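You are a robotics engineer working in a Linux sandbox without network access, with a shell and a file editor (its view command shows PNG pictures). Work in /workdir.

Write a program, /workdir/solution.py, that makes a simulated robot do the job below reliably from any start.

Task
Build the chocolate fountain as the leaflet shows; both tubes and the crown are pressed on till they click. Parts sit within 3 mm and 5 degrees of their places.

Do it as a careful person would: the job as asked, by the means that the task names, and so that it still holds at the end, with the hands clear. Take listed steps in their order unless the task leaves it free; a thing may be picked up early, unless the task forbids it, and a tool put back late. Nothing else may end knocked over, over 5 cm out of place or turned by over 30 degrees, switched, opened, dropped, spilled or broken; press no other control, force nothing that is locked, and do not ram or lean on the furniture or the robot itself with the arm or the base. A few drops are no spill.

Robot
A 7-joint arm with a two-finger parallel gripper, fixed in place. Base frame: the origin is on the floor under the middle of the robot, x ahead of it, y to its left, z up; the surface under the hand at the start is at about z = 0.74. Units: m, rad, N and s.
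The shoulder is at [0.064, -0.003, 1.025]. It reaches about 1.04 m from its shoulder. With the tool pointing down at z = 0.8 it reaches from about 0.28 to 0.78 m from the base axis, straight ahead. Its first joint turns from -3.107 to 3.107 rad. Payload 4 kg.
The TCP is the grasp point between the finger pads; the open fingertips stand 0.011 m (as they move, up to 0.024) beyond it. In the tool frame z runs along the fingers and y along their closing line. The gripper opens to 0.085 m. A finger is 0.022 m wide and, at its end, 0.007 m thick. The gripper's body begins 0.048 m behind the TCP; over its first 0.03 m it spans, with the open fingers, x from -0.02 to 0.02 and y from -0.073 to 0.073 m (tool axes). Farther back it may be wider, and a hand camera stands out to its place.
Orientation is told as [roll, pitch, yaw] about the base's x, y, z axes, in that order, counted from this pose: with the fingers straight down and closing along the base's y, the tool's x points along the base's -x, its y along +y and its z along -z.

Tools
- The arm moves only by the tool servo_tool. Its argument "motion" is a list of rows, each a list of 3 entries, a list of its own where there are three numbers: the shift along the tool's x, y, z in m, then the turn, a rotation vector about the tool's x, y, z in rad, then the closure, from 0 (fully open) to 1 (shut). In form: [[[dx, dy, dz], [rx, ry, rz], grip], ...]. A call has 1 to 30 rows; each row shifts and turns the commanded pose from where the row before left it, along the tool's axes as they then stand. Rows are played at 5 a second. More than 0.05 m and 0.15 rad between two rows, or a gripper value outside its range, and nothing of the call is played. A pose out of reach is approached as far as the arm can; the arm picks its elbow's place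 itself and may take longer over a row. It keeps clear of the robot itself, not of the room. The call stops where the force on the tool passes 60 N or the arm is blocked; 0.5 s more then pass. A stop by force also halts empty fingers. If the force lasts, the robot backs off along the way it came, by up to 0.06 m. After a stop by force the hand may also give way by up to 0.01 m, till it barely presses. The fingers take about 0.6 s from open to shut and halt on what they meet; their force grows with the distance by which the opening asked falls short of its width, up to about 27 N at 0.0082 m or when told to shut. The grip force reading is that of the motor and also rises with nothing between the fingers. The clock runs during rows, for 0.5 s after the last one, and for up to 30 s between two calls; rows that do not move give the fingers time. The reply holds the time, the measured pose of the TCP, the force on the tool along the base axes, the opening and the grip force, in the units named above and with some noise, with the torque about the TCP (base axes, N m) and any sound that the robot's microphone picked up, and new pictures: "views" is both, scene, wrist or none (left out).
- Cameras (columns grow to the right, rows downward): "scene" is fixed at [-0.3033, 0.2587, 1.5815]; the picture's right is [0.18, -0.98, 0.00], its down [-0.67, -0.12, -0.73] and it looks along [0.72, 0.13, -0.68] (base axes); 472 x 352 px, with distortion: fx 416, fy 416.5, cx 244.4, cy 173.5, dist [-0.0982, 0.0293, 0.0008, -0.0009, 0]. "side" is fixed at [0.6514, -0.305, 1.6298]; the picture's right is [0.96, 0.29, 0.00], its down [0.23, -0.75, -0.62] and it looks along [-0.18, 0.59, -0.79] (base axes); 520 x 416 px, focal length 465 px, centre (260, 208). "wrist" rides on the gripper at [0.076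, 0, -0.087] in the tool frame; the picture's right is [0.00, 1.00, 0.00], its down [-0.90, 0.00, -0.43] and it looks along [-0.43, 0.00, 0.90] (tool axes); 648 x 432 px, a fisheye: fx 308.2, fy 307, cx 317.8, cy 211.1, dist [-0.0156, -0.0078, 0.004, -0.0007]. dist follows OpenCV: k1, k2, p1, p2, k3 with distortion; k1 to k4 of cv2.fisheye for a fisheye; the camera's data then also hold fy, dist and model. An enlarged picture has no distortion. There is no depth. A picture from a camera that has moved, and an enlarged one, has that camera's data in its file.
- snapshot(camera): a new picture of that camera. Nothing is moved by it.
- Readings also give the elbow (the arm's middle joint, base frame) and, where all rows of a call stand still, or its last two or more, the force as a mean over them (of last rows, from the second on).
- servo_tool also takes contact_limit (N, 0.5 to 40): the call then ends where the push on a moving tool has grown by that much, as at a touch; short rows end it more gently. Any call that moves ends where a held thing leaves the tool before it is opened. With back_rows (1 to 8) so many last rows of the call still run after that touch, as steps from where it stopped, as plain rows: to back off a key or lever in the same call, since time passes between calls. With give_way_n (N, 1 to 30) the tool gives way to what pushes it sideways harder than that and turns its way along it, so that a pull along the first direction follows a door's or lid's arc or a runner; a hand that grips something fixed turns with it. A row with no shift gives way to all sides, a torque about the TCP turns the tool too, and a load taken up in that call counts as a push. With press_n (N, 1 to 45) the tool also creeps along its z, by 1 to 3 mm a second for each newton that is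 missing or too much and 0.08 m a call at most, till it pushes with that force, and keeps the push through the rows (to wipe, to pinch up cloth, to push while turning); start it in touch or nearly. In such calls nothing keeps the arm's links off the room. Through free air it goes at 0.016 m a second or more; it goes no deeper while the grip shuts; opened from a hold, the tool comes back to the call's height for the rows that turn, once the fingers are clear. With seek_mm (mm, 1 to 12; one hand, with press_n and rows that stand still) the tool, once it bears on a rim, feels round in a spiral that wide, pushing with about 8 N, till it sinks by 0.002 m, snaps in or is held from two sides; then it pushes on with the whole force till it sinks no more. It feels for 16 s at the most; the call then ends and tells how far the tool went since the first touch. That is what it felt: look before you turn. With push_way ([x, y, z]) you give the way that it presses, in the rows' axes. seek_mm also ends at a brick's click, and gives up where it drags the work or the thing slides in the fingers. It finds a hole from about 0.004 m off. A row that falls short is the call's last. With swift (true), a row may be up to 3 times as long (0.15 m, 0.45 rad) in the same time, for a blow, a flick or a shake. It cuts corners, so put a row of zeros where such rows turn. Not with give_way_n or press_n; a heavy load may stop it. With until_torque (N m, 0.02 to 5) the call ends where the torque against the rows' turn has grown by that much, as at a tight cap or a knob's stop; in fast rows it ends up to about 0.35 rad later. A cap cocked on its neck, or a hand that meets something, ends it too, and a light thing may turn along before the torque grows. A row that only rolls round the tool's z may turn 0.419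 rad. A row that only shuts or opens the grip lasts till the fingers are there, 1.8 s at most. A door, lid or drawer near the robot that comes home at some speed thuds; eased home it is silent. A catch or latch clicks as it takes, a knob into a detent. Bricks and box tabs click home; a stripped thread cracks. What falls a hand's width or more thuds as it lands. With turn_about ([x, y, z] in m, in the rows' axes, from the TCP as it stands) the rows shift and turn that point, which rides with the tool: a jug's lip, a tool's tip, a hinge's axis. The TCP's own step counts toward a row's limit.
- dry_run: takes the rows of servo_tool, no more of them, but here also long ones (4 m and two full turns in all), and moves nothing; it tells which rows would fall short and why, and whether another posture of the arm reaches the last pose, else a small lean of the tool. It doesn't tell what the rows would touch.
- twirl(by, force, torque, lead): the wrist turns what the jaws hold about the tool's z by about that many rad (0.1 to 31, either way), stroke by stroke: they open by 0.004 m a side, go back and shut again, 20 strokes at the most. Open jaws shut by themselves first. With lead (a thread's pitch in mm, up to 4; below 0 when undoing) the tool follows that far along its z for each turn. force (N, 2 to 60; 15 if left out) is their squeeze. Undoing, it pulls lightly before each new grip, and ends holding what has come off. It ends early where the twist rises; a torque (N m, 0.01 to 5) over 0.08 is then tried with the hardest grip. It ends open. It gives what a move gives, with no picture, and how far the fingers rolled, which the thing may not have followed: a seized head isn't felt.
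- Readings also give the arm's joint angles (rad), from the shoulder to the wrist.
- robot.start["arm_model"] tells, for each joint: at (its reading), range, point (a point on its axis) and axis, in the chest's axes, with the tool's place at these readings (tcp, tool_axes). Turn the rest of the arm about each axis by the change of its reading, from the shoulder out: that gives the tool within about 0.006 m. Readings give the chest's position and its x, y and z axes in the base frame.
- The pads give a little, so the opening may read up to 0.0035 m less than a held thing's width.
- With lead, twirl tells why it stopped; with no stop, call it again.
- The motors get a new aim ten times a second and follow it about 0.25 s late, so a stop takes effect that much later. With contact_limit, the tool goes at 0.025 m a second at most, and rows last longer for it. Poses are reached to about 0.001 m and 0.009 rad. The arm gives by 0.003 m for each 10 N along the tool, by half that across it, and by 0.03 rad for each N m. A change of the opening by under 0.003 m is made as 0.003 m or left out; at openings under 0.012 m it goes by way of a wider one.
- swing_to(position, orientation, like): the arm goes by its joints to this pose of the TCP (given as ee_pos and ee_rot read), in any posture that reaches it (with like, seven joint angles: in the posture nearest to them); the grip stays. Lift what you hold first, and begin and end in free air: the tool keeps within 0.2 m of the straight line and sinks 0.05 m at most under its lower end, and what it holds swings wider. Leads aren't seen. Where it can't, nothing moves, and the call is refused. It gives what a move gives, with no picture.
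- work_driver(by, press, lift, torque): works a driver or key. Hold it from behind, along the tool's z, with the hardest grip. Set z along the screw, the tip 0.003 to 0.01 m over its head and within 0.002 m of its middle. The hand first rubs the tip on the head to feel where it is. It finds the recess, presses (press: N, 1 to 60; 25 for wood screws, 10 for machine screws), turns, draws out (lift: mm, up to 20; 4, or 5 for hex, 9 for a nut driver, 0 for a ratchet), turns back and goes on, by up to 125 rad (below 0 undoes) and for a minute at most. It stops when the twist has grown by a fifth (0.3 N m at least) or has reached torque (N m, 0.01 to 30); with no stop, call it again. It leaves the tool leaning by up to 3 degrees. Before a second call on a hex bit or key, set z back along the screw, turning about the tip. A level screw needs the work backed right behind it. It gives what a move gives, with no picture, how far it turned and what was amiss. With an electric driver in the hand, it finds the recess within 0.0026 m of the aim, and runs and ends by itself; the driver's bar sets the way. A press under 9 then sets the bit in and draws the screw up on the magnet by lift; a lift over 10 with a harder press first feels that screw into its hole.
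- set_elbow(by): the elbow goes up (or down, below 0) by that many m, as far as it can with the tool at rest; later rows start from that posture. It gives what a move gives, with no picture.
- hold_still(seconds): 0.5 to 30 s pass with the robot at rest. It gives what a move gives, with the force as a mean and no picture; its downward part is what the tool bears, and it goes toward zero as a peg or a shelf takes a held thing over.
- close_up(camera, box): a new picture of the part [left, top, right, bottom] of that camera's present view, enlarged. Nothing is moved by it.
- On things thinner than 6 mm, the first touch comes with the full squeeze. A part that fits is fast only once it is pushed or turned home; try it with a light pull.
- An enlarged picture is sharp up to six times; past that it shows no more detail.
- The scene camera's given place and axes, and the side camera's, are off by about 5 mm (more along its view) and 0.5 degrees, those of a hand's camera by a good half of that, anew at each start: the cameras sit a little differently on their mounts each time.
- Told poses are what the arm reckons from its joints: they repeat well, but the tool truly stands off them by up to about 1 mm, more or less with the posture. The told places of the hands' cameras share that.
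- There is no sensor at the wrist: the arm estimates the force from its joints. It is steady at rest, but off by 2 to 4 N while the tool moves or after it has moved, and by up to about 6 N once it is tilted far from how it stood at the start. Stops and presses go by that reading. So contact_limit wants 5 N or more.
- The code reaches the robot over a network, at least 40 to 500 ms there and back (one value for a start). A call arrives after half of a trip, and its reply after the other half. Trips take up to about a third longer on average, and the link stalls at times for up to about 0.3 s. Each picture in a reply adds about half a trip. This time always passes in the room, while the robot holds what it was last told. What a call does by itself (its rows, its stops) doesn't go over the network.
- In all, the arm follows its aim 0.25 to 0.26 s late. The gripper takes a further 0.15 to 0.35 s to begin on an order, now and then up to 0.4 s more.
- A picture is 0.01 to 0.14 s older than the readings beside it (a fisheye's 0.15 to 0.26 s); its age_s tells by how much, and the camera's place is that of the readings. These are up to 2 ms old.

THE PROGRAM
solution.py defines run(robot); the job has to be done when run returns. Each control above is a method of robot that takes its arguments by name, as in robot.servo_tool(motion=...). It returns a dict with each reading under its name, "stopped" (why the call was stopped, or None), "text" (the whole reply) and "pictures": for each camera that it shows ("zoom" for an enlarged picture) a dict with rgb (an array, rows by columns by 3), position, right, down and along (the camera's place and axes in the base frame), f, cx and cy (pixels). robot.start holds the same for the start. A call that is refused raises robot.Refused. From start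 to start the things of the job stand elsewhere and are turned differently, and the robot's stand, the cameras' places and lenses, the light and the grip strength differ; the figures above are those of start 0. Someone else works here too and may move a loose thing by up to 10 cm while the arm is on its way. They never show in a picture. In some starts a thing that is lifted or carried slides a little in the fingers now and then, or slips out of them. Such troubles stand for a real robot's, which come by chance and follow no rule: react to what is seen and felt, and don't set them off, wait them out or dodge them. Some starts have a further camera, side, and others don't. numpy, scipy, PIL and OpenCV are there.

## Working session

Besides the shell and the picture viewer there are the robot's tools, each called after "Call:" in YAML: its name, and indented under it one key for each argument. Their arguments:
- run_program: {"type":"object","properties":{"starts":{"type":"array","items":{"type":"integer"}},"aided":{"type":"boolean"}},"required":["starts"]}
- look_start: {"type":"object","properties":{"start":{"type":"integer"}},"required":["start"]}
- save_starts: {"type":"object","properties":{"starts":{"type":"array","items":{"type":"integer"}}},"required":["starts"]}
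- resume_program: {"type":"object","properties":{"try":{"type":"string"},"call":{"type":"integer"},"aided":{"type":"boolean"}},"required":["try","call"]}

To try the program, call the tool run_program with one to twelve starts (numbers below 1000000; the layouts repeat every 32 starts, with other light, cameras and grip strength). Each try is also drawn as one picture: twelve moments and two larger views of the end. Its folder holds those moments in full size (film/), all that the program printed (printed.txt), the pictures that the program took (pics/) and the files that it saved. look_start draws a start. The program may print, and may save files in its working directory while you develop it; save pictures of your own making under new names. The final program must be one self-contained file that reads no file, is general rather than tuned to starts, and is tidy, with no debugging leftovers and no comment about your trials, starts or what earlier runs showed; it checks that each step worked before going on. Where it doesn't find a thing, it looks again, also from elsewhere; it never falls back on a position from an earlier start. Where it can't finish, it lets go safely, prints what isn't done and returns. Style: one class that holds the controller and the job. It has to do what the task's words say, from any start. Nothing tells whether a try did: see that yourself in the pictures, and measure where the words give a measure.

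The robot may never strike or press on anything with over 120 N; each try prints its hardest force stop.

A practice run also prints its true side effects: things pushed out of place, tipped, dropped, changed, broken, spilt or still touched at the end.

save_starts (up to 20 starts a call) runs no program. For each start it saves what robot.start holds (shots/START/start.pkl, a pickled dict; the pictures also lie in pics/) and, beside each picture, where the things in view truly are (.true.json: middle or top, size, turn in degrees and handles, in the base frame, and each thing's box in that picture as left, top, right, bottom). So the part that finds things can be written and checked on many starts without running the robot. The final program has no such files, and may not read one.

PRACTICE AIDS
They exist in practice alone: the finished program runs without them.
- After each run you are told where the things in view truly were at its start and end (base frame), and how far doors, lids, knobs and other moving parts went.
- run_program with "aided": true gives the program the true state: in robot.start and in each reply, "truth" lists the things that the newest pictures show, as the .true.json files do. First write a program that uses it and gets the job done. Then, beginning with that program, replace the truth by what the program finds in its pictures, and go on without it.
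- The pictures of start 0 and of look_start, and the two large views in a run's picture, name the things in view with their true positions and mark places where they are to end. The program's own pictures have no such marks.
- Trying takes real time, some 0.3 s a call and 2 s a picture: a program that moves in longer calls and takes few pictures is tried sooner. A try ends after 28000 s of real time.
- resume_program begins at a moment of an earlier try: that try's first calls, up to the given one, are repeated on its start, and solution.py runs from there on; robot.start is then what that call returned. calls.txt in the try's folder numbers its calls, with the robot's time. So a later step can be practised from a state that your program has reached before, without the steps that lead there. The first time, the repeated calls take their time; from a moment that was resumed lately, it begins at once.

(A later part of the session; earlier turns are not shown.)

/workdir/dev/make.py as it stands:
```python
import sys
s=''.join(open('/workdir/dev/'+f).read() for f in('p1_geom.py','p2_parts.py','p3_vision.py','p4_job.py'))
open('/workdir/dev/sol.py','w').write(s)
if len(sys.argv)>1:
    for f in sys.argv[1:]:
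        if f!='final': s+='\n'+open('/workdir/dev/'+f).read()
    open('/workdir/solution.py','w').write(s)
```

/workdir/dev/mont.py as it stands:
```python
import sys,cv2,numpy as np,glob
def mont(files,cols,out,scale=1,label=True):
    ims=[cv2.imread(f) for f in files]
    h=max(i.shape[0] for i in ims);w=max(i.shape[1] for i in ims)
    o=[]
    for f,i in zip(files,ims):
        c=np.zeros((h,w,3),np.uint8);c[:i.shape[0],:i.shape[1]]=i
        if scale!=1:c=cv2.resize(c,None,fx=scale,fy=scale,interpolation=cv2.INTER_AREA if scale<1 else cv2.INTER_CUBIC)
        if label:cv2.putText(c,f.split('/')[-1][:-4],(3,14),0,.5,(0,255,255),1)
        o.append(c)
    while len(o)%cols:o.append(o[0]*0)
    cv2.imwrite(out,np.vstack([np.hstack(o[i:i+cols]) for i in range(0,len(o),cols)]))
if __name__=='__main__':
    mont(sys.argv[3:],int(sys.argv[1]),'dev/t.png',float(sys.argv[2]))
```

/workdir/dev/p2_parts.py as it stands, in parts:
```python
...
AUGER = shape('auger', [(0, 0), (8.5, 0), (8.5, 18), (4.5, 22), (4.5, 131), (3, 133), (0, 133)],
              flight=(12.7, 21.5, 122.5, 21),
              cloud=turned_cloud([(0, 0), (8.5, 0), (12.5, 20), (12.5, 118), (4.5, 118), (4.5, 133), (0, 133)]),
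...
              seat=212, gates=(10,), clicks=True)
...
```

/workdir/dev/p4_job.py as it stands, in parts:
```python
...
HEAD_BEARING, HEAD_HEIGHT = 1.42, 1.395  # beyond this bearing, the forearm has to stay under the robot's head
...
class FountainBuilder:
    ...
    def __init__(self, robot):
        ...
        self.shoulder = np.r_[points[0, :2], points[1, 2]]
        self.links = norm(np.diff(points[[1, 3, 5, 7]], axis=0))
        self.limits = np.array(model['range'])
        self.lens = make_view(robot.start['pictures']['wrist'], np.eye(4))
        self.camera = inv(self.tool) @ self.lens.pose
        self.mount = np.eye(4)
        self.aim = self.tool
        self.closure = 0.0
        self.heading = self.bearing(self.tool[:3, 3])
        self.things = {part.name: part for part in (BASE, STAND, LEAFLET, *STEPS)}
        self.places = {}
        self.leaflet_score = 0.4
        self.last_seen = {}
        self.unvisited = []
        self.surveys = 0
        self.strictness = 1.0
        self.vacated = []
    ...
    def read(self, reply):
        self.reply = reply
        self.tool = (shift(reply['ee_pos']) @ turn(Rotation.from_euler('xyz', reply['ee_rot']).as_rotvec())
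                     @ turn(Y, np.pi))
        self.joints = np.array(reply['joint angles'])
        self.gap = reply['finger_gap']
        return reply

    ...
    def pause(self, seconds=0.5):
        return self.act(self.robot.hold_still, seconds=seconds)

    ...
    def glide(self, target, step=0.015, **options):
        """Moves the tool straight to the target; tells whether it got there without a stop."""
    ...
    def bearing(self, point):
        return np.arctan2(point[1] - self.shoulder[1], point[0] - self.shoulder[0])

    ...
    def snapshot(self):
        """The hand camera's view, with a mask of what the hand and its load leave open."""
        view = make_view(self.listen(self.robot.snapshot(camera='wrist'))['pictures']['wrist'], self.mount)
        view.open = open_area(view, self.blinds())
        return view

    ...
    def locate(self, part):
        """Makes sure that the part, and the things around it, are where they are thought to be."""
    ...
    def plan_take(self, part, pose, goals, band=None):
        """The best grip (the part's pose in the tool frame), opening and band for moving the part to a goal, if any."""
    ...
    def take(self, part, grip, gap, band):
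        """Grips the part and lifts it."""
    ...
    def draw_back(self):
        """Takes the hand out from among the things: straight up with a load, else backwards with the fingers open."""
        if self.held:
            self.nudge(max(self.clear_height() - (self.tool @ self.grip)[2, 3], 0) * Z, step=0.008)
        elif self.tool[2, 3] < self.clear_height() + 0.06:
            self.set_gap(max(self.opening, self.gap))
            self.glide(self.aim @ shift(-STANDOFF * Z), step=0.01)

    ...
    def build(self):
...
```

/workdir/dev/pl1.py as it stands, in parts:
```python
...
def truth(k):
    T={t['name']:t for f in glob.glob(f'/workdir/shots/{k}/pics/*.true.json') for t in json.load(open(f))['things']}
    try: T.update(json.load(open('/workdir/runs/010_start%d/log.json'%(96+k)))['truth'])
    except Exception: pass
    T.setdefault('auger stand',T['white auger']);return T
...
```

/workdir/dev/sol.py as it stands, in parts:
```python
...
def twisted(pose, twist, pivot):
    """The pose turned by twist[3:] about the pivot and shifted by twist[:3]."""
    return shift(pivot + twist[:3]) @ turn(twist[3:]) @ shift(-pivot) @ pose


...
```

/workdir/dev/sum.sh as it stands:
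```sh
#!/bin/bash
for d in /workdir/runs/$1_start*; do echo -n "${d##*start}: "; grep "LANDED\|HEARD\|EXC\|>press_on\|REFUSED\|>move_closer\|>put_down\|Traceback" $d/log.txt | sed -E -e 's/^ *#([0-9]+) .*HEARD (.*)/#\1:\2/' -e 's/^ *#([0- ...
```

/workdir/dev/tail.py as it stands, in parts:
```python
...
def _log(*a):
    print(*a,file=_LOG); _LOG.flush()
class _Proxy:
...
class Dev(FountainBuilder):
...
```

```bash
cd /workdir/dev && python - <<'EOF'
def sub(f,a,b,n=1):
    s=open(f).read(); assert s.count(a)==n,(f,a,s.count(a))
    open(f,'w').write(s.replace(a,b))
J='p4_job.py'
sub(J,"self.heading = self.bearing(self.tool[:3, 3])","self.heading = min(self.bearing(self.tool[:3, 3]), HEAD_BEARING - 0.4)")
EOF
cat > flip.py <<'EOF'

# ---- DEV flip the crown, lay a tube against the base
class Flipper(Dev):
    def add(s,part):
        if part is AUGER and not getattr(s,'flipped',0):
            s.flipped=1
            for i in range(10):
                try:
                    s.locate(CROWN); pose=s.places['crown']
                    if pose[2,2]<-0.9: break
                    s.take(CROWN,*s.plan_take(CROWN,pose,pose[None]))
                    if pose[2,2]>0.9: s.glide(twisted(s.aim,np.r_[0,0,0,s.aim[:3,1]*0.25],s.aim[:3,3]))
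                    c=float(np.clip(1-(s.gap+0.012)/0.085,0,1))
                    s.robot.servo_tool(motion=[[[0,0,0],[0,0,0],c]]*6); s.robot.servo_tool(motion=[[[0,0,0],[0,0,0],1.0]]*4)
                    s.robot.snapshot(camera='scene'); t=s.robot.truth.get('steel crown'); _log('    LANDED',t and (t['centre'],t['tilt']))
                    s.pause()
                except RuntimeError as e:
                    _log('   flip',e); s.draw_back()
        Dev.add(s,part)
def run(robot):
    b=Flipper(_Proxy(robot)); t0=_time.process_time()
    try: b.build()
    except Exception:
        _log(_tb.format_exc()); print(_tb.format_exc()[-300:])
    _log('END t %.0f calls %d cpu %.0f'%(b.reply['t'],b.robot.n,_time.process_time()-t0))
EOF
python make.py tail.py flip.py
```

```text
(no output)
```

Call:
run_program:
  starts: [275,295,300,310,316]
  aided: true

```text
start 275: the program ran to its end; ended at 995 s after 649 calls; force stops 0; side effects: none; picture: runs/035_start275/film.png
truly, at the start (base frame, m): fountain base middle [0.557, 0.452, 0.789], turned 29.0 degrees; steel basin middle [0.383, 0.567, 0.754], turned -53.0 degrees; white auger middle [0.229, 0.641, 0.814], turned -51.0 degrees; large tier middle [0.748, 0.37, 0.757], turned -38.0 degrees; medium tier middle [0.887, 0.269, 0.756], turned 100.0 degrees; small tier middle [0.528, 0.228, 0.754], turned 136.0 degrees; long tube middle [0.665, 0.248, 0.76], turned 13.0 degrees; stepped tube middle [0.747, 0.142, 0.76], turned 9.0 degrees; steel crown middle [0.463, 0.305, 0.752], turned 135.0 degrees; auger stand middle [0.229, 0.641, 0.752], turned -51.0 degrees
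truly, at the end (base frame, m): fountain base middle [0.557, 0.452, 0.789], turned 29.0 degrees; steel basin middle [0.558, 0.452, 0.816], turned -72.0 degrees; white auger middle [0.558, 0.452, 0.888], turned -59.0 degrees; large tier middle [0.557, 0.452, 0.859], turned -126.0 degrees; medium tier middle [0.557, 0.452, 0.895], turned 170.0 degrees; small tier middle [0.557, 0.452, 0.928], turned 174.0 degrees; long tube middle [0.558, 0.452, 0.855], turned 151.0 degrees; stepped tube middle [0.558, 0.452, 0.927], turned 163.0 degrees; steel crown middle [0.558, 0.452, 0.964], turned 68.0 degrees
Mishap: the small tier slipped out of the fingers.
The fountain is built.

start 295: the program ran to its end; ended at 1548 s after 1007 calls; force stops 0; side effects: fountain neck on the floor; picture: runs/035_start295/film.png
truly, at the start (base frame, m): fountain base middle [0.311, 0.323, 0.789], turned -43.0 degrees; steel basin middle [0.26, 0.577, 0.754], turned -116.0 degrees; white auger middle [0.06, 0.627, 0.814], turned -70.0 degrees; large tier middle [0.563, 0.306, 0.757], turned 63.0 degrees; medium tier middle [0.688, 0.199, 0.756], turned -36.0 degrees; small tier middle [0.356, 0.165, 0.754], turned 110.0 degrees; long tube middle [0.437, 0.078, 0.76], turned -9.0 degrees; stepped tube middle [0.54, 0.038, 0.76], turned 61.0 degrees; steel crown middle [0.456, 0.388, 0.752], turned 32.0 degrees
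truly, at the end (base frame, m): fountain base middle [0.311, 0.323, 0.789], turned -43.0 degrees; steel basin middle [0.311, 0.324, 0.816], turned -137.0 degrees; white auger middle [0.311, 0.323, 0.888], turned -135.0 degrees; large tier middle [0.311, 0.323, 0.859], turned 79.0 degrees; medium tier middle [0.688, 0.199, 0.756], turned -36.0 degrees; small tier middle [0.356, 0.165, 0.754], turned 110.0 degrees; long tube middle [0.311, 0.324, 0.855], turned -53.0 degrees; stepped tube middle [0.519, -0.119, 0.02], turned 101.0 degrees; steel crown middle [0.54, 0.452, 0.752], turned -135.0 degrees
Mishap: the large tier is no longer where it was.
Mishap: the stepped tube slipped out of the fingers.
Mishap: the stepped tube is nowhere to be seen.
Mishap: the stepped tube is nowhere to be seen.
Mishap: the stepped tube is nowhere to be seen.
Mishap: the stepped tube is nowhere to be seen.
Mishap: the stepped tube is nowhere to be seen.
Mishap: the stepped tube is nowhere to be seen.
Mishap: the stepped tube is nowhere to be seen.
Mishap: the stepped tube is nowhere to be seen.
Mishap: the stepped tube is nowhere to be seen.
Mishap: the stepped tube is nowhere to be seen.
Mishap: the stepped tube is nowhere to be seen.
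Not done: the stepped tube is not in place, the medium tier is not in place, the small tier is not in place, the crown is not in place.

start 300: the program ran to its end; ended at 895 s after 634 calls; force stops 0; side effects: none; picture: runs/035_start300/film.png
truly, at the start (base frame, m): fountain base middle [0.433, 0.398, 0.789], turned -48.0 degrees; steel basin middle [0.275, 0.523, 0.754], turned 29.0 degrees; white auger middle [0.196, 0.698, 0.814], turned -27.0 degrees; large tier middle [0.569, 0.294, 0.757], turned -52.0 degrees; medium tier middle [0.762, 0.269, 0.756], turned 43.0 degrees; small tier middle [0.524, 0.106, 0.754], turned 44.0 degrees; long tube middle [0.741, 0.059, 0.76], turned -64.0 degrees; stepped tube middle [0.621, 0.165, 0.76], turned -7.0 degrees; steel crown middle [0.458, 0.219, 0.752], turned -42.0 degrees
truly, at the end (base frame, m): fountain base middle [0.433, 0.398, 0.789], turned -48.0 degrees; steel basin middle [0.434, 0.399, 0.816], turned 6.0 degrees; white auger middle [0.433, 0.398, 0.888], turned -47.0 degrees; large tier middle [0.434, 0.399, 0.859], turned -41.0 degrees; medium tier middle [0.434, 0.398, 0.895], turned 45.0 degrees; small tier middle [0.434, 0.399, 0.928], turned 86.0 degrees; long tube middle [0.434, 0.399, 0.855], turned 151.0 degrees; stepped tube middle [0.434, 0.399, 0.927], turned -66.0 degrees; steel crown middle [0.434, 0.399, 0.964], turned -58.0 degrees; fountain leaflet middle [0.459, 0.737, 0.873], turned -48.0 degrees
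The fountain is built.

start 310: the program ran to its end; ended at 1626 s after 901 calls; force stops 0; side effects: none; picture: runs/035_start310/film.png
truly, at the start (base frame, m): fountain base middle [0.444, 0.345, 0.789], turned 50.0 degrees; steel basin middle [0.394, 0.589, 0.754], turned -37.0 degrees; white auger middle [0.169, 0.611, 0.814], turned -56.0 degrees; large tier middle [0.586, 0.486, 0.757], turned -65.0 degrees; medium tier middle [0.719, 0.157, 0.756], turned 86.0 degrees; small tier middle [0.577, 0.24, 0.754], turned 138.0 degrees; long tube middle [0.693, 0.335, 0.76], turned 146.0 degrees; stepped tube middle [0.512, 0.13, 0.76], turned -116.0 degrees; steel crown middle [0.3, 0.442, 0.752], turned -57.0 degrees; auger stand middle [0.169, 0.611, 0.752], turned -56.0 degrees
truly, at the end (base frame, m): fountain base middle [0.444, 0.345, 0.789], turned 50.0 degrees; steel basin middle [0.444, 0.346, 0.816], turned -57.0 degrees; white auger middle [0.444, 0.345, 0.888], turned -128.0 degrees; large tier middle [0.444, 0.346, 0.859], turned 155.0 degrees; medium tier middle [0.444, 0.346, 0.895], turned 126.0 degrees; small tier middle [0.444, 0.345, 0.928], turned 158.0 degrees; long tube middle [0.444, 0.346, 0.855], turned 149.0 degrees; stepped tube middle [0.444, 0.346, 0.927], turned -61.0 degrees; steel crown middle [0.557, 0.702, 0.765], turned -69.0 degrees; fountain leaflet middle [0.591, 0.821, 0.873], turned -44.0 degrees
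Mishap: the crown is nowhere to be seen.
Mishap: the crown is nowhere to be seen.
Mishap: the crown cannot be reached.
Mishap: the crown cannot be reached.
Mishap: the crown cannot be reached.
Mishap: the crown cannot be reached.
Mishap: the crown cannot be reached.
Mishap: the crown cannot be reached.
Mishap: the crown cannot be reached.
Mishap: the crown cannot be reached.
Mishap: the crown cannot be reached.
Mishap: the crown cannot be reached.
Not done: the crown is not in place.

start 316: the program ran to its end; ended at 1573 s after 997 calls; force stops 0; side effects: none; picture: runs/035_start316/film.png
truly, at the start (base frame, m): fountain base middle [0.319, 0.385, 0.789], turned -42.0 degrees; steel basin middle [0.174, 0.508, 0.754], turned -49.0 degrees; white auger middle [0.025, 0.616, 0.814], turned -50.0 degrees; large tier middle [0.504, 0.321, 0.757], turned 134.0 degrees; medium tier middle [0.658, 0.193, 0.756], turned -159.0 degrees; small tier middle [0.307, 0.151, 0.754], turned 162.0 degrees; long tube middle [0.406, 0.23, 0.76], turned -33.0 degrees; stepped tube middle [0.522, 0.151, 0.76], turned 70.0 degrees; steel crown middle [0.13, 0.34, 0.752], turned -101.0 degrees; auger stand middle [0.025, 0.616, 0.752], turned -50.0 degrees; fountain leaflet middle [0.348, 0.704, 0.873], turned -40.0 degrees
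truly, at the end (base frame, m): fountain base middle [0.319, 0.385, 0.789], turned -42.0 degrees; steel basin middle [0.319, 0.386, 0.816], turned -69.0 degrees; white auger middle [0.319, 0.385, 0.888], turned -40.0 degrees; large tier middle [0.319, 0.386, 0.859], turned 154.0 degrees; medium tier middle [0.319, 0.386, 0.895], turned 47.0 degrees; small tier middle [0.319, 0.386, 0.928], turned -115.0 degrees; long tube middle [0.319, 0.386, 0.855], turned 180.0 degrees; stepped tube middle [0.319, 0.386, 0.927], turned 152.0 degrees; steel crown middle [0.319, 0.386, 0.964], turned -79.0 degrees
Mishap: the medium tier slipped out of the fingers.
Mishap: the small tier slipped out of the fingers.
Mishap: the crown is nowhere to be seen.
The fountain is built.
```

```bash
cd /workdir && dev/sum.sh 035 | sed -e "s/  */ /g" -e "s/'//g" | cut -c1-700; echo; grep -B26 -A3 "stepped tube slipped" runs/035_start295/log.txt | sed -e 's/  */ /g' | cut -c1-170; python dev/mont.py 2 1 $(ls runs/035_start295/film/* | sed -n '1p;12p')
```

```text
275: LANDED ([0.519, 0.329, 0.752], 0) LANDED ([0.525, 0.337, 0.752], 0) [measure: the crown is no longer where it was] [measure: the crown is no longer where it was] [measure: the crown is no longer where it was] [measure: the crown is no longer where it was] [measure: the crown is no longer where it was] [measure: the crown is no longer where it was] [measure: the crown is no longer where it was] [measure: the crown is no longer where it was] #401:snap #473:REF #500:snap [take: the small tier slipped out of the fingers] #644:snap 
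295: LANDED ([0.466, 0.4, 0.752], 0) LANDED ([0.54, 0.452, 0.752], 180) #227:snap [measure: the large tier is no longer where it was] #311:thud #312:thud, thud [look_past_load: the stepped tube slipped out of the fingers] #348:REF [find: the stepped tube is nowhere to be seen] [find: the stepped tube is nowhere to be seen] #472:REF [find: the stepped tube is nowhere to be seen] [find: the stepped tube is nowhere to be seen] [find: the stepped tube is nowhere to be seen] #658:REF [find: the stepped tube is nowhere to be seen] [find: the stepped tube is nowhere to be seen] #783:REF [find: the stepped tube is nowhere to be seen] #848:REF [find: the stepped tube is nowhere to be seen] [find: the
300: LANDED ([0.475, 0.245, 0.752], 0) LANDED ([0.495, 0.262, 0.752], 0) LANDED ([0.471, 0.252, 0.752], 0) LANDED ([0.476, 0.263, 0.752], 0) LANDED ([0.469, 0.296, 0.752], 0) [measure: the crown is no longer where it was] [measure: the crown is no longer where it was] [measure: the crown is no longer where it was] [measure: the crown is no longer where it was] [measure: the crown is no longer where it was] #409:snap #507:snap #629:snap 
310: LANDED ([0.308, 0.453, 0.752], 0) LANDED ([0.351, 0.491, 0.752], 0) LANDED ([0.404, 0.537, 0.752], 0) LANDED ([0.441, 0.565, 0.752], 0) LANDED ([0.453, 0.601, 0.752], 0) LANDED ([0.471, 0.634, 0.752], 0) LANDED ([0.49, 0.653, 0.752], 0) LANDED ([0.494, 0.668, 0.752], 0) LANDED ([0.557, 0.702, 0.765], 142) #368:REF [find: the crown is nowhere to be seen] #490:snap #583:snap [find: the crown is nowhere to be seen] #750:REF [find: the crown is nowhere to be seen] move_closer crown [move_closer: the crown cannot be reached] move_closer crown [move_closer: the crown cannot be reached] move_closer crown [move_closer: the crown cannot be reached] move_closer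 crown [move_closer: the crown canno
316: LANDED ([0.134, 0.351, 0.752], 0) LANDED ([0.15, 0.391, 0.752], 0) LANDED ([0.151, 0.401, 0.752], 0) LANDED ([0.154, 0.438, 0.752], 0) LANDED ([0.167, 0.462, 0.752], 0) LANDED ([0.183, 0.493, 0.752], 0) LANDED ([0.183, 0.508, 0.752], 0) LANDED ([0.194, 0.539, 0.752], 0) LANDED ([0.195, 0.552, 0.752], 0) LANDED ([0.203, 0.601, 0.762], 75) #395:REF #414:REF #479:REF #508:snap #613:snap #643:thud [look_past_load: the medium tier slipped out of the fingers] #658:REF [take: the small tier slipped out of the fingers] #777:REF #848:REF [find: the crown is nowhere to be seen] #892:REF #941:REF #992:snap 

 #296 426.7 swing [0.26 0.63 0.01 1.29 0.14 1.43 0.22] dq0.03 -> p[538.0, 75.5, 960.0] f[0.4, -0.9, 1.8] gap 55.9 gf 0 
 #297 428.6 swing [0.37 1.05 0. 0.98 0.29 1.68 0.44] dq0.01 -> p[543.1, 93.7, 847.0] f[-1.2, -0.7, 1.8] gap 55.9 gf 0 
 #299 431.1 servo 4x d[0. 0. 0.] r0.0 -> p[542.8, 93.5, 846.8] f[-1.6, -0.6, 1.6] gap 55.9 gf 0 
>>>measure stepped tube
 fit[measure] zoom stepped tube score 0.69 n 286 at [513.1 58.1 760.6] moved [0.9 0.7 0.3] tilt 96.6 az 50 yaw -130.3 ERR [1.1 0.1 0.6] tilt 97 yaw 141.0 (#300)
 #301 433.9 servo cont=8 10x d[ 1.3 0.2 49.8] r0.0 -> p[523.7, 70.9, 805.6] f[-0.2, -0.9, 2.1] gap 55.9 gf 0 
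>>>measure stepped tube
 fit[measure] zoom stepped tube score 0.66 n 281 at [513.8 58.1 760.8] moved [0.8 0.1 0.5] tilt 96.6 az 50 yaw -130.3 ERR [1.8 0.1 0.8] tilt 97 yaw 141.0 (#302)
 #303 436.3 servo cont=8 8x d[ 0.3 0.5 39.5] r0.0 -> p[509.7, 52.8, 773.4] f[-0.2, 0.3, 1.8] gap 55.9 gf 0 
 #304 437.1 servo 1x d[ 0.3 -0.2 -0.4] r0.0 -> p[510.1, 53.0, 774.1] f[-0.1, 0.3, 1.8] gap 55.9 gf 0 
 #305 437.9 servo 1x d[ 0.3 -0.3 0.2] r0.0 -> p[510.0, 54.0, 774.1] f[-0.4, 0.0, 1.9] gap 55.9 gf 0 
 #306 438.7 servo 1x d[-0.1 0.2 0.4] r0.0 -> p[509.9, 53.9, 773.9] f[-0.3, -0.1, 1.9] gap 55.9 gf 0 
>>>measure stepped tube
 fit[measure] zoom stepped tube score 0.59 n 272 at [513.1 57.9 760.6] moved [-0.7 -0.2 0.3] tilt 96.6 az 50 yaw -130.3 ERR [ 1.1 -0.1 0.6] tilt 97 yaw 141.0 (#307)
 #308 440.9 servo 4x d[0. 0. 0.] r0.0 -> p[510.0, 53.5, 774.0] f[-0.4, 0.3, 2.0] gap 39.1 gf 34 
 #309 442.9 servo 7x d[-35.8 0. -48.2] r0.0 -> p[510.1, 53.5, 834.2] f[-1.2, -0.6, 0.6] gap 39.1 gf 34 
>>>check_grip 
 grip change [0.2 1.4 0.4] [-0. 0.1 -0. ]
 fit[check_grip] zoom stepped tube score 0.64 n 258 at [514.2 57. 820.4] moved [ 1.2 -0.7 1.6] tilt 96.3 az 50 yaw -130.2 ERR [1.2 0. 0.4] tilt 96 yaw 141.0 (#310)
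>>seat stepped tube
>>>find base
>>>look_past_load 
 #311 446.7 swing [ 0.33 0.72 -0. 1.23 0.31 1.52 0.43] dq0.01 -> p[541.4, 62.8, 944.0] f[-0.2, -0.3, 1.3] gap 0.0 gf 23 STOP ing le HEARD thud
 TEXT moment: [0.31, -0.25, 0.04] | heard: thud | stopped: the held thing left the tool; the commanded pose is now the measured one
 #312 447.8 hold_ {'seconds': 0.5} -> p[541.4, 62.8, 943.6] f[-0.2, -0.2, 1.4] gap 0.0 gf 23 HEARD thud, thud
 TEXT mean force: [-0.21, -0.2, 1.34] | moment: [0.29, -0.23, 0.04] | heard: thud, thud
 EXC in look_past_load RuntimeError('the stepped tube slipped out of the fingers')
>draw_back 
 #313 449.8 servo 4x d[0. 0. 0.] r0.0 -> p[541.4, 62.8, 943.6] f[-0.2, -0.2, 1.3] gap 55.6 gf 0 
 #314 452.2 servo 9x d[ 0. 0. -90.] r0.0 -> p[558.2, 97.6, 1025.0] f[-0.9, 0.0, 0.8] gap 55.6 gf 0 
```

View /workdir/runs/035_start295/film.png

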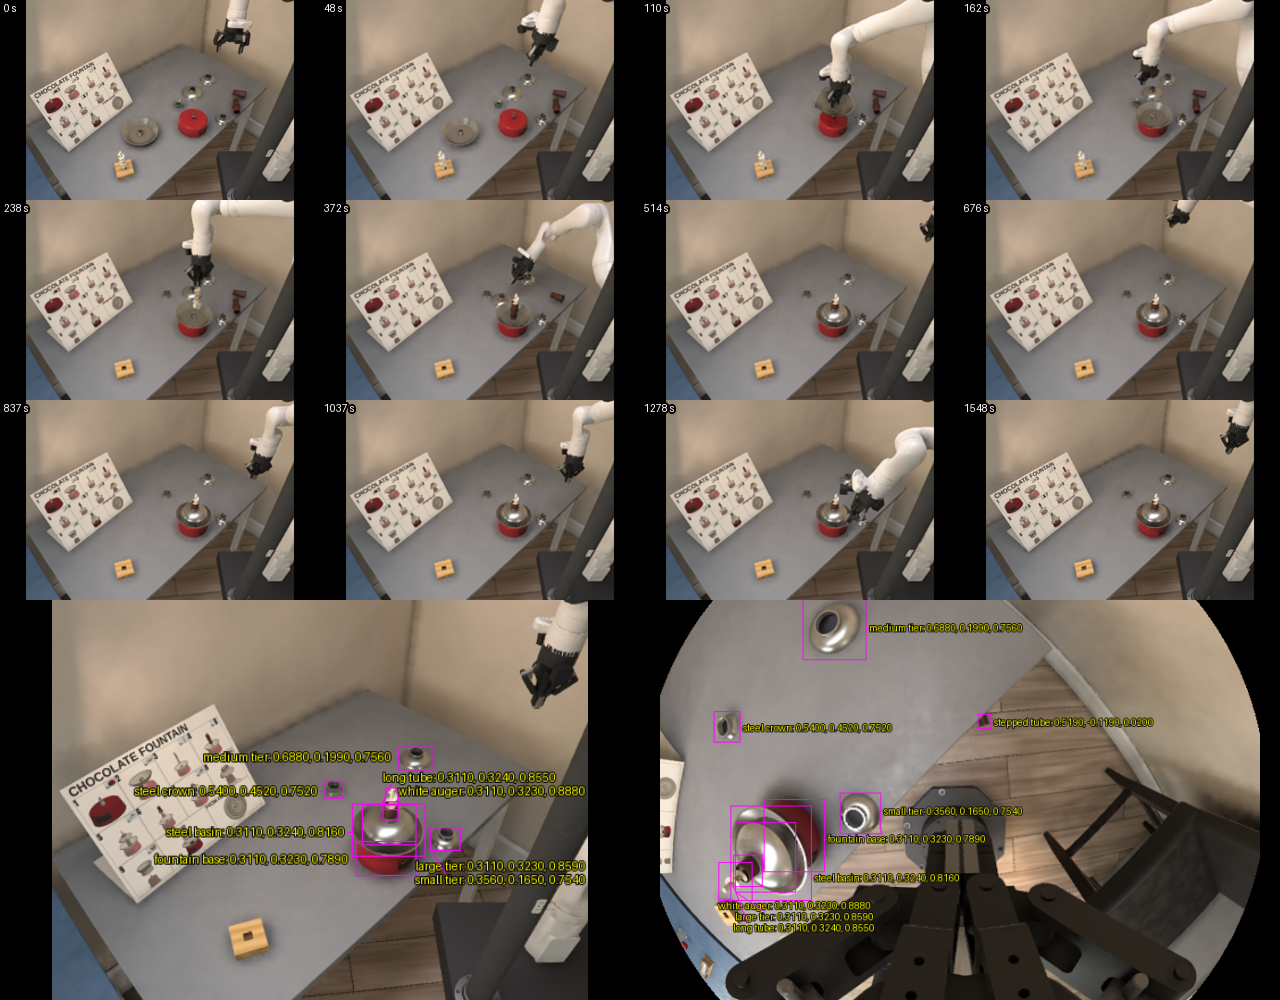

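```bash
cd /workdir && wc -l dev/p*_*.py | head -40 && cat dev/make.py && cat dev/p1_geom.py dev/p2_parts.py
```

```text
   221 dev/p1_geom.py
   196 dev/p1_v3.py
   214 dev/p1_v4.py
   226 dev/p1_v5.py
    50 dev/p2_parts.py
    46 dev/p2_v3.py
    46 dev/p2_v4.py
    46 dev/p2_v5.py
   205 dev/p3_v3.py
   247 dev/p3_v4.py
   262 dev/p3_v5.py
   264 dev/p3_vision.py
  1008 dev/p4_job.py
   653 dev/p4_old.py
   822 dev/p4_v2.py
   898 dev/p4_v3.py
   909 dev/p4_v4.py
   996 dev/p4_v5.py
  7309 total
import sys
s=''.join(open('/workdir/dev/'+f).read() for f in('p1_geom.py','p2_parts.py','p3_vision.py','p4_job.py'))
open('/workdir/dev/sol.py','w').write(s)
if len(sys.argv)>1:
    for f in sys.argv[1:]:
        if f!='final': s+='\n'+open('/workdir/dev/'+f).read()
    open('/workdir/solution.py','w').write(s)
"""Builds the chocolate fountain, finding every part with the hand camera."""
from types import SimpleNamespace

import cv2
import numpy as np
from numpy.lib.stride_tricks import sliding_window_view
from scipy.ndimage import maximum_filter, maximum_filter1d, uniform_filter1d
from scipy.spatial.transform import Rotation

MM = 0.001
DEG = np.pi / 180
TABLE = 0.74
X, Y, Z = np.eye(3)


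# ---------------------------------------------------------------- poses (4 x 4, may be stacked)

def shift(vector):
    vector = np.asarray(vector, float)
    pose = np.tile(np.eye(4), vector.shape[:-1] + (1, 1))
    pose[..., :3, 3] = vector
    return pose


def turn(axis, angle=1.0):
    vector = np.asarray(angle, float)[..., None] * axis
    pose = shift(0 * vector)
    pose[..., :3, :3] = Rotation.from_rotvec(vector.reshape(-1, 3)).as_matrix().reshape(vector.shape + (3,))
    return pose


def carry(pose, points):
    return points @ np.swapaxes(pose[..., :3, :3], -1, -2) + pose[..., None, :3, 3]


def rotvec(pose):
    return Rotation.from_matrix(pose[:3, :3]).as_rotvec()


def twisted(pose, twist, pivot):
    """The pose turned by twist[3:] about the pivot and shifted by twist[:3]."""
    return shift(pivot + twist[:3]) @ turn(twist[3:]) @ shift(-pivot) @ pose


def norm(vectors):
    return np.linalg.norm(vectors, axis=-1)


inv = np.linalg.inv


# ---------------------------------------------------------------- shapes

def circle(radius, height, count):
    angle = np.arange(count) * 2 * np.pi / count
    return np.column_stack([radius * np.cos(angle), radius * np.sin(angle), np.full(count, height)])


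def strand(points):
    """Edge samples (middles and directions) of a line through the points."""
    points = np.asarray(points, float)
    step = np.diff(points, axis=0)
    return np.hstack([points[:-1] + step / 2, step / norm(step)[:, None]])


def square(side, height, count):
    corners = circle(side / np.sqrt(2), height, 8)[[1, 3, 5, 7, 1]]
    return np.vstack([strand(np.linspace(a, b, count + 1)) for a, b in zip(corners, corners[1:])])


def helix(radius, start, end, pitch, shaft=4.5, taper=9):
    height = np.linspace(start, end, round(30 * (end - start) / pitch))
    angle = 2 * np.pi * (height - start) / pitch
    radius = np.interp(height, [start, start + taper, end - taper, end], [shaft, radius, radius, shaft])
    return strand(np.column_stack([radius * np.cos(angle), radius * np.sin(angle), height]))


def turned_cloud(profile):
    """Points all over the surface of a turned profile."""
    profile = np.array(profile, float)
    return np.vstack([circle(radius, height, 3 + int(radius / 1.4))
                      for a, b in zip(profile, np.roll(profile, -1, axis=0))
                      for radius, height in np.linspace(a, b, 1 + int(norm(b - a) / 9), endpoint=False)])


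def sheet(corner, side, other_side, spacing):
    """Points all over a parallelogram."""
    along, across = (np.linspace(0 * X, way, 2 + int(norm(way) / spacing)) for way in np.array([side, other_side]))
    return (corner + along[:, None] + across).reshape(-1, 3)


def shape(name, profile=(), wires=(), cloud=None, flight=None, **facts):
    """A thing, from its turned (radius, height) profile, counter-clockwise, and its other edges, all in mm."""
    wires = [helix(*flight)] if flight else wires
    cloud = (turned_cloud(profile) if cloud is None else cloud) * MM
    profile = np.reshape(profile, (-1, 2)) * MM
    step = np.roll(profile, -1, axis=0) - profile
    normal = np.column_stack([step[:, 1], -step[:, 0]]) / norm(step)[:, None]
    edges = [wire * [MM, MM, MM, 1, 1, 1] for wire in wires]
    lifts = [np.zeros((len(wire), 3)) for wire in wires]
    for (radius, height), after, before in zip(profile, normal, np.roll(normal, 1, axis=0)):
        if radius > 0 and after @ before < np.cos(20 * DEG):
            count = int(300 * np.sqrt(radius))
            edges.append(np.hstack([circle(radius, height, count), np.cross(Z, circle(1, 0, count))]))
            lifts.append(circle(*(after + before), count))
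    return SimpleNamespace(name=name, profile=profile, step=step, normal=normal, edges=np.vstack(edges),
                           lifts=np.vstack(lifts), cloud=cloud, radius=norm(cloud[:, :2]).max(),
                           height=cloud[:, 2].max(), flight=flight, **facts)


def middle(part, pose):
    return pose[:3, 3] + pose[:3, 2] * part.height / 2


def clearance(part, pose):
    """How high the part's lowest point is over the table."""
    return carry(pose, part.cloud)[:, 2].min() - TABLE


def on_table(part, pose):
    return shift(-clearance(part, pose) * Z) @ pose


def resting(part, place, tilt=0.0, yaw=0.0):
    """The pose of a part that lies on the table with its middle over the place."""
    return on_table(part, shift([*place[:2], 0]) @ turn(Z, yaw) @ turn(Y, tilt) @ shift(-part.height / 2 * Z))


def shortest_move(part, before, after):
    """The motion that takes a round part from one pose to the other without spinning it."""
    angle = np.arccos(np.clip(before[:3, 2] @ after[:3, 2], -1, 1))
    tip = turn(np.cross(before[:3, 2], after[:3, 2]) / np.sinc(angle / np.pi))
    return shift(middle(part, after)) @ tip @ shift(-middle(part, before))


def is_resting(part, pose):
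    """Whether the part would stay like this on the bare table."""
    tilt = np.arccos(np.clip(pose[2, 2], -1, 1)) / DEG
    return np.abs(np.array(part.rests) - tilt).min() < 2 and abs(clearance(part, pose)) < 0.006


def twins(part, pose):
    """The pose, then those in which a part with a flight looks much the same: screwed on, or end for end."""
    if not part.flight:
        return [pose]
    _, start, end, pitch = np.array(part.flight) * MM
    waist = shift((start + end) / 2 * Z) @ turn(Z, np.pi * (end - start) / pitch)
    return [pose @ flip @ shift(quarters * pitch / 4 * Z) @ turn(Z, quarters * 90 * DEG)
            for flip in (np.eye(4), waist @ turn(X, np.pi) @ inv(waist)) for quarters in (0, -1, 1, -2, 2)]


def outline(part, pose, eye):
    """Points and directions of the edges that the part shows to the eye, its own cover aside."""
    eye = carry(inv(pose), eye[None])[0]
    edges, lifts = [part.edges], [part.lifts]
    for start, step, (out, up) in zip(part.profile, part.step, part.normal):
        graze = (start[0] - up * (eye[2] - start[1]) / max(out, 1e-6)) / max(np.hypot(*eye[:2]), 1e-6)
        count = int(norm(step) / 0.003)
        if out > 0.05 and abs(graze) < 1 and count:
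            for angle in np.arctan2(eye[1], eye[0]) + np.arccos(graze) * np.array([-1, 1]):
                plane = np.array([[np.cos(angle), np.sin(angle), 0], Z])
                edges.append(strand(np.linspace(start, start + step, count + 1) @ plane))
                lifts.append(np.tile([out, up] @ plane, (count, 1)))
    edges, lifts = np.vstack(edges), np.vstack(lifts)
    edges = edges[~covered(part, edges[:, :3] + 1e-4 * lifts, eye)]
    return carry(pose, edges[:, :3]), edges[:, 3:] @ pose[:3, :3].T


def covered(part, points, eye):
    """Which points (in the part's frame) the part hides from the eye."""
    ray = eye - points
    out, up = part.normal.T
    radius = (part.normal * part.profile).sum(axis=1) - up * points[:, 2:]
    growth = -up * ray[:, 2:]
    a = out ** 2 * (ray[:, :2] ** 2).sum(axis=1)[:, None] - growth ** 2
    b = out ** 2 * (points * ray)[:, :2].sum(axis=1)[:, None] - radius * growth
    c = out ** 2 * (points[:, :2] ** 2).sum(axis=1)[:, None] - radius ** 2
    root = np.sqrt(np.maximum(b * b - a * c, 0))
    hidden = np.zeros(len(points), bool)
    for sign in (-1, 1):
        t = (sign * root - b) / np.where(np.abs(a) < 1e-15, 1e-15, a)
        hit = points[:, None] + t[..., None] * ray[:, None]
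        offset = np.stack([norm(hit[..., :2]), hit[..., 2]], axis=-1) - part.profile
        along = (offset * part.step).sum(axis=-1) / norm(part.step) ** 2
        on_face = (np.abs((offset * part.normal).sum(axis=-1)) < 1e-6) & (along >= 0) & (along <= 1)
        hidden |= (on_face & (t > 0) & (t < 1)).any(axis=1)
    if part.flight:
        radius, start, end, pitch = np.array(part.flight) * MM
        path = points[:, None] + np.arange(0.001, 0.045, 0.002)[:, None] * (ray / norm(ray)[:, None])[:, None]
        turns = (path[..., 2] - start) / pitch - np.unwrap(np.arctan2(path[..., 1], path[..., 0])) / (2 * np.pi)
        inside = (norm(path[..., :2]) < radius) & (path[..., 2] > start) & (path[..., 2] < end)
        hidden |= ((np.diff(np.floor(turns)) != 0) & inside[:, 1:]).any(axis=1)
    return hidden


def fingertip(gap):
    """How far the fingertips stand beyond the TCP."""
    return 0.024 - 0.013 * (gap / 0.085) ** 3.3


def hand_boxes(gap):
    """The hand as boxes (low and high corner) in the tool frame: three for each finger, then the body."""
    half, tip = gap / 2 / MM, fingertip(gap) / MM
    finger = np.array([[[-11, half, tip - 22], [11, half + 8, tip]],
                       [[-14, half, tip - 46], [14, half + 22, tip - 22]],
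                       [[-20, min(half, 10 + half / 6), -48], [20, half + 40, tip - 46]]])
    body = [[[-20, -73, -100], [20, 73, -46]], [[-42, -42, -350], [42, 42, -78]],
            [[-58, -17, -128], [-36, 17, -87]], [[40, -15, -135], [100, 15, -85]],
            [[20, -46, -175], [83, 46, -135]]]
    return np.vstack([finger, np.sort(finger * [1, -1, 1], axis=1), body]) * MM


def box_corners(boxes):
    return np.stack([boxes[:, pick, [0, 1, 2]] for pick in np.ndindex(2, 2, 2)], axis=1)


def behind(boxes, points, eye):
    """Which points the boxes hide from the eye."""
    t = (boxes[:, None] - eye) / (points - eye + 1e-12)[None, :, None]
    enter, leave = t.min(axis=2).max(axis=-1), t.max(axis=2).min(axis=-1)
    return ((enter < leave) & (enter < 1) & (leave > 0)).any(axis=0)


# ---------------------------------------------------------------- the parts
# tint: the mix of log colours in which it stands out; ring: radius and height of its clearest circle;
# rests: the tilts at which it stays on the table;
# bands: inner end, open end and width of where it is gripped to be seated, then of where else it can be picked up;
# seat: the height of its foot above the table in the finished fountain;
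# gates: the heights over the seat at which a close fit begins on its way down.

def tier(name, radius, height, collar, seat, gate):
    dome = [(collar + (radius - collar) * t, (height - 12) * (1 - t * t)) for t in np.linspace(1, 0, 7)]
    profile = [(radius - 2, 0), *dome, (collar, height), (collar - 3.05, height), (collar - 3.05, height - 14)]
    return shape(name, profile, tint=None, ring=(collar - 1.5, height), rests=(0,),
                 bands=[(height - 10.5, height, 2 * collar)], seat=seat, gates=(gate,), clicks=False)


RED, WOOD, CREAM = (1, -1, 0), (0.5, 0.5, -1), (0.6, 0.6, -0.7)
BASE_TOP = 62 * MM
BASE = shape('base', [(0, 0), (72, 0), (69, 55.7), (62, 62), (10, 62), (10, 80), (8, 82), (0, 82)],
             cloud=turned_cloud([(0, 0), (75, 0), (69, 62), (10, 62), (10, 82), (5, 82), (5, 98), (0, 98)]),
             tint=RED, rests=(0,), seat=0)
PIN = shape('pin', [(0, 80), (10, 80), (8, 82), (0, 82)], wires=[square(7, 95, 8), square(4, 98, 6)])
STAND = shape('auger stand', wires=[square(70, 24, 16)], tint=WOOD, rests=(0,),
              cloud=np.vstack([sheet((-35, -35, height), 70 * X, 70 * Y, 9) for height in (0, 12, 24)]))
LEAFLET = shape('leaflet', wires=[strand(np.linspace((-96.5, -210, 0), (-96.5, 210, 0), 40))]
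                + [strand(np.linspace((-96.5, y, 0), (0, y, 265), 25)) for y in (-210, 210)],
                cloud=np.vstack([sheet((x, -210, 0), 420 * Y, (-x, 0, 265), 15) for x in (-96.5, 96.5)]))
PEDESTAL = turned_cloud([(110, -250), (110, -110), (60, -110), (60, 70), (0, 70)])[::4] * MM
BASIN = shape('basin', [(10.5, 0), (62, 0), (86, 26), (86, 28), (82, 28), (60.3, 4), (13.5, 4), (13.5, 18.6),
                        (12.3, 20), (10.5, 20)],
              tint=None, ring=(84, 28), rests=(0,), bands=[(6.5, 18.6, 27)], seat=62, gates=(20,), clicks=False)
AUGER = shape('auger', [(0, 0), (8.5, 0), (8.5, 18), (4.5, 22), (4.5, 131), (3, 133), (0, 133)],
              flight=(12.7, 21.5, 122.5, 21),
              cloud=turned_cloud([(0, 0), (8.5, 0), (12.5, 20), (12.5, 118), (4.5, 118), (4.5, 133), (0, 133)]),
              tint=CREAM, rests=(90, 0), bands=[(122, 131, 9), (17, 1, 17)], seat=82, gates=(16,), clicks=False)
LONG_TUBE = shape('long tube', [(14, 0), (16.5, 0), (16.5, 52), (20.5, 52), (20.5, 56), (16.5, 56), (16.5, 96.5),
                                (15.3, 98), (14, 98)],
                  tint=RED, rests=(85.6, 0, 180), bands=[(58, 96, 33), (50, 2, 33)],
                  seat=66, gates=(133, 16), clicks=True)
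STEPPED_TUBE = shape('stepped tube', [(17, 0), (24, 0), (24, 4), (20, 4), (20, 35), (19, 36), (16.5, 36), (16.5, 68.5),
                                      (15.3, 70), (14, 70), (14, 12), (17, 12)],
                     tint=RED, rests=(96.6, 0, 180), bands=[(6, 35, 40), (38, 68, 33)],
                     seat=152, gates=(35, 12), clicks=True)
CROWN = shape('crown', [(17, 0), (20, 0), (20, 15), (26, 22), (26, 24), (24, 24), (14, 14), (14, 10), (17, 10)],
              tint=None, ring=(25, 24), rests=(0, 74.7, 180), bands=[(13, 24, 52), (15, 0, 40)],
              seat=212, gates=(10,), clicks=True)
LARGE_TIER = tier('large tier', 62, 34, 20, 102, 42)
MEDIUM_TIER = tier('medium tier', 50, 31, 23.6, 139, 32)
SMALL_TIER = tier('small tier', 38, 28, 20, 174, 34)
STEPS = [BASIN, AUGER, LONG_TUBE, LARGE_TIER, STEPPED_TUBE, MEDIUM_TIER, SMALL_TIER, CROWN]
```

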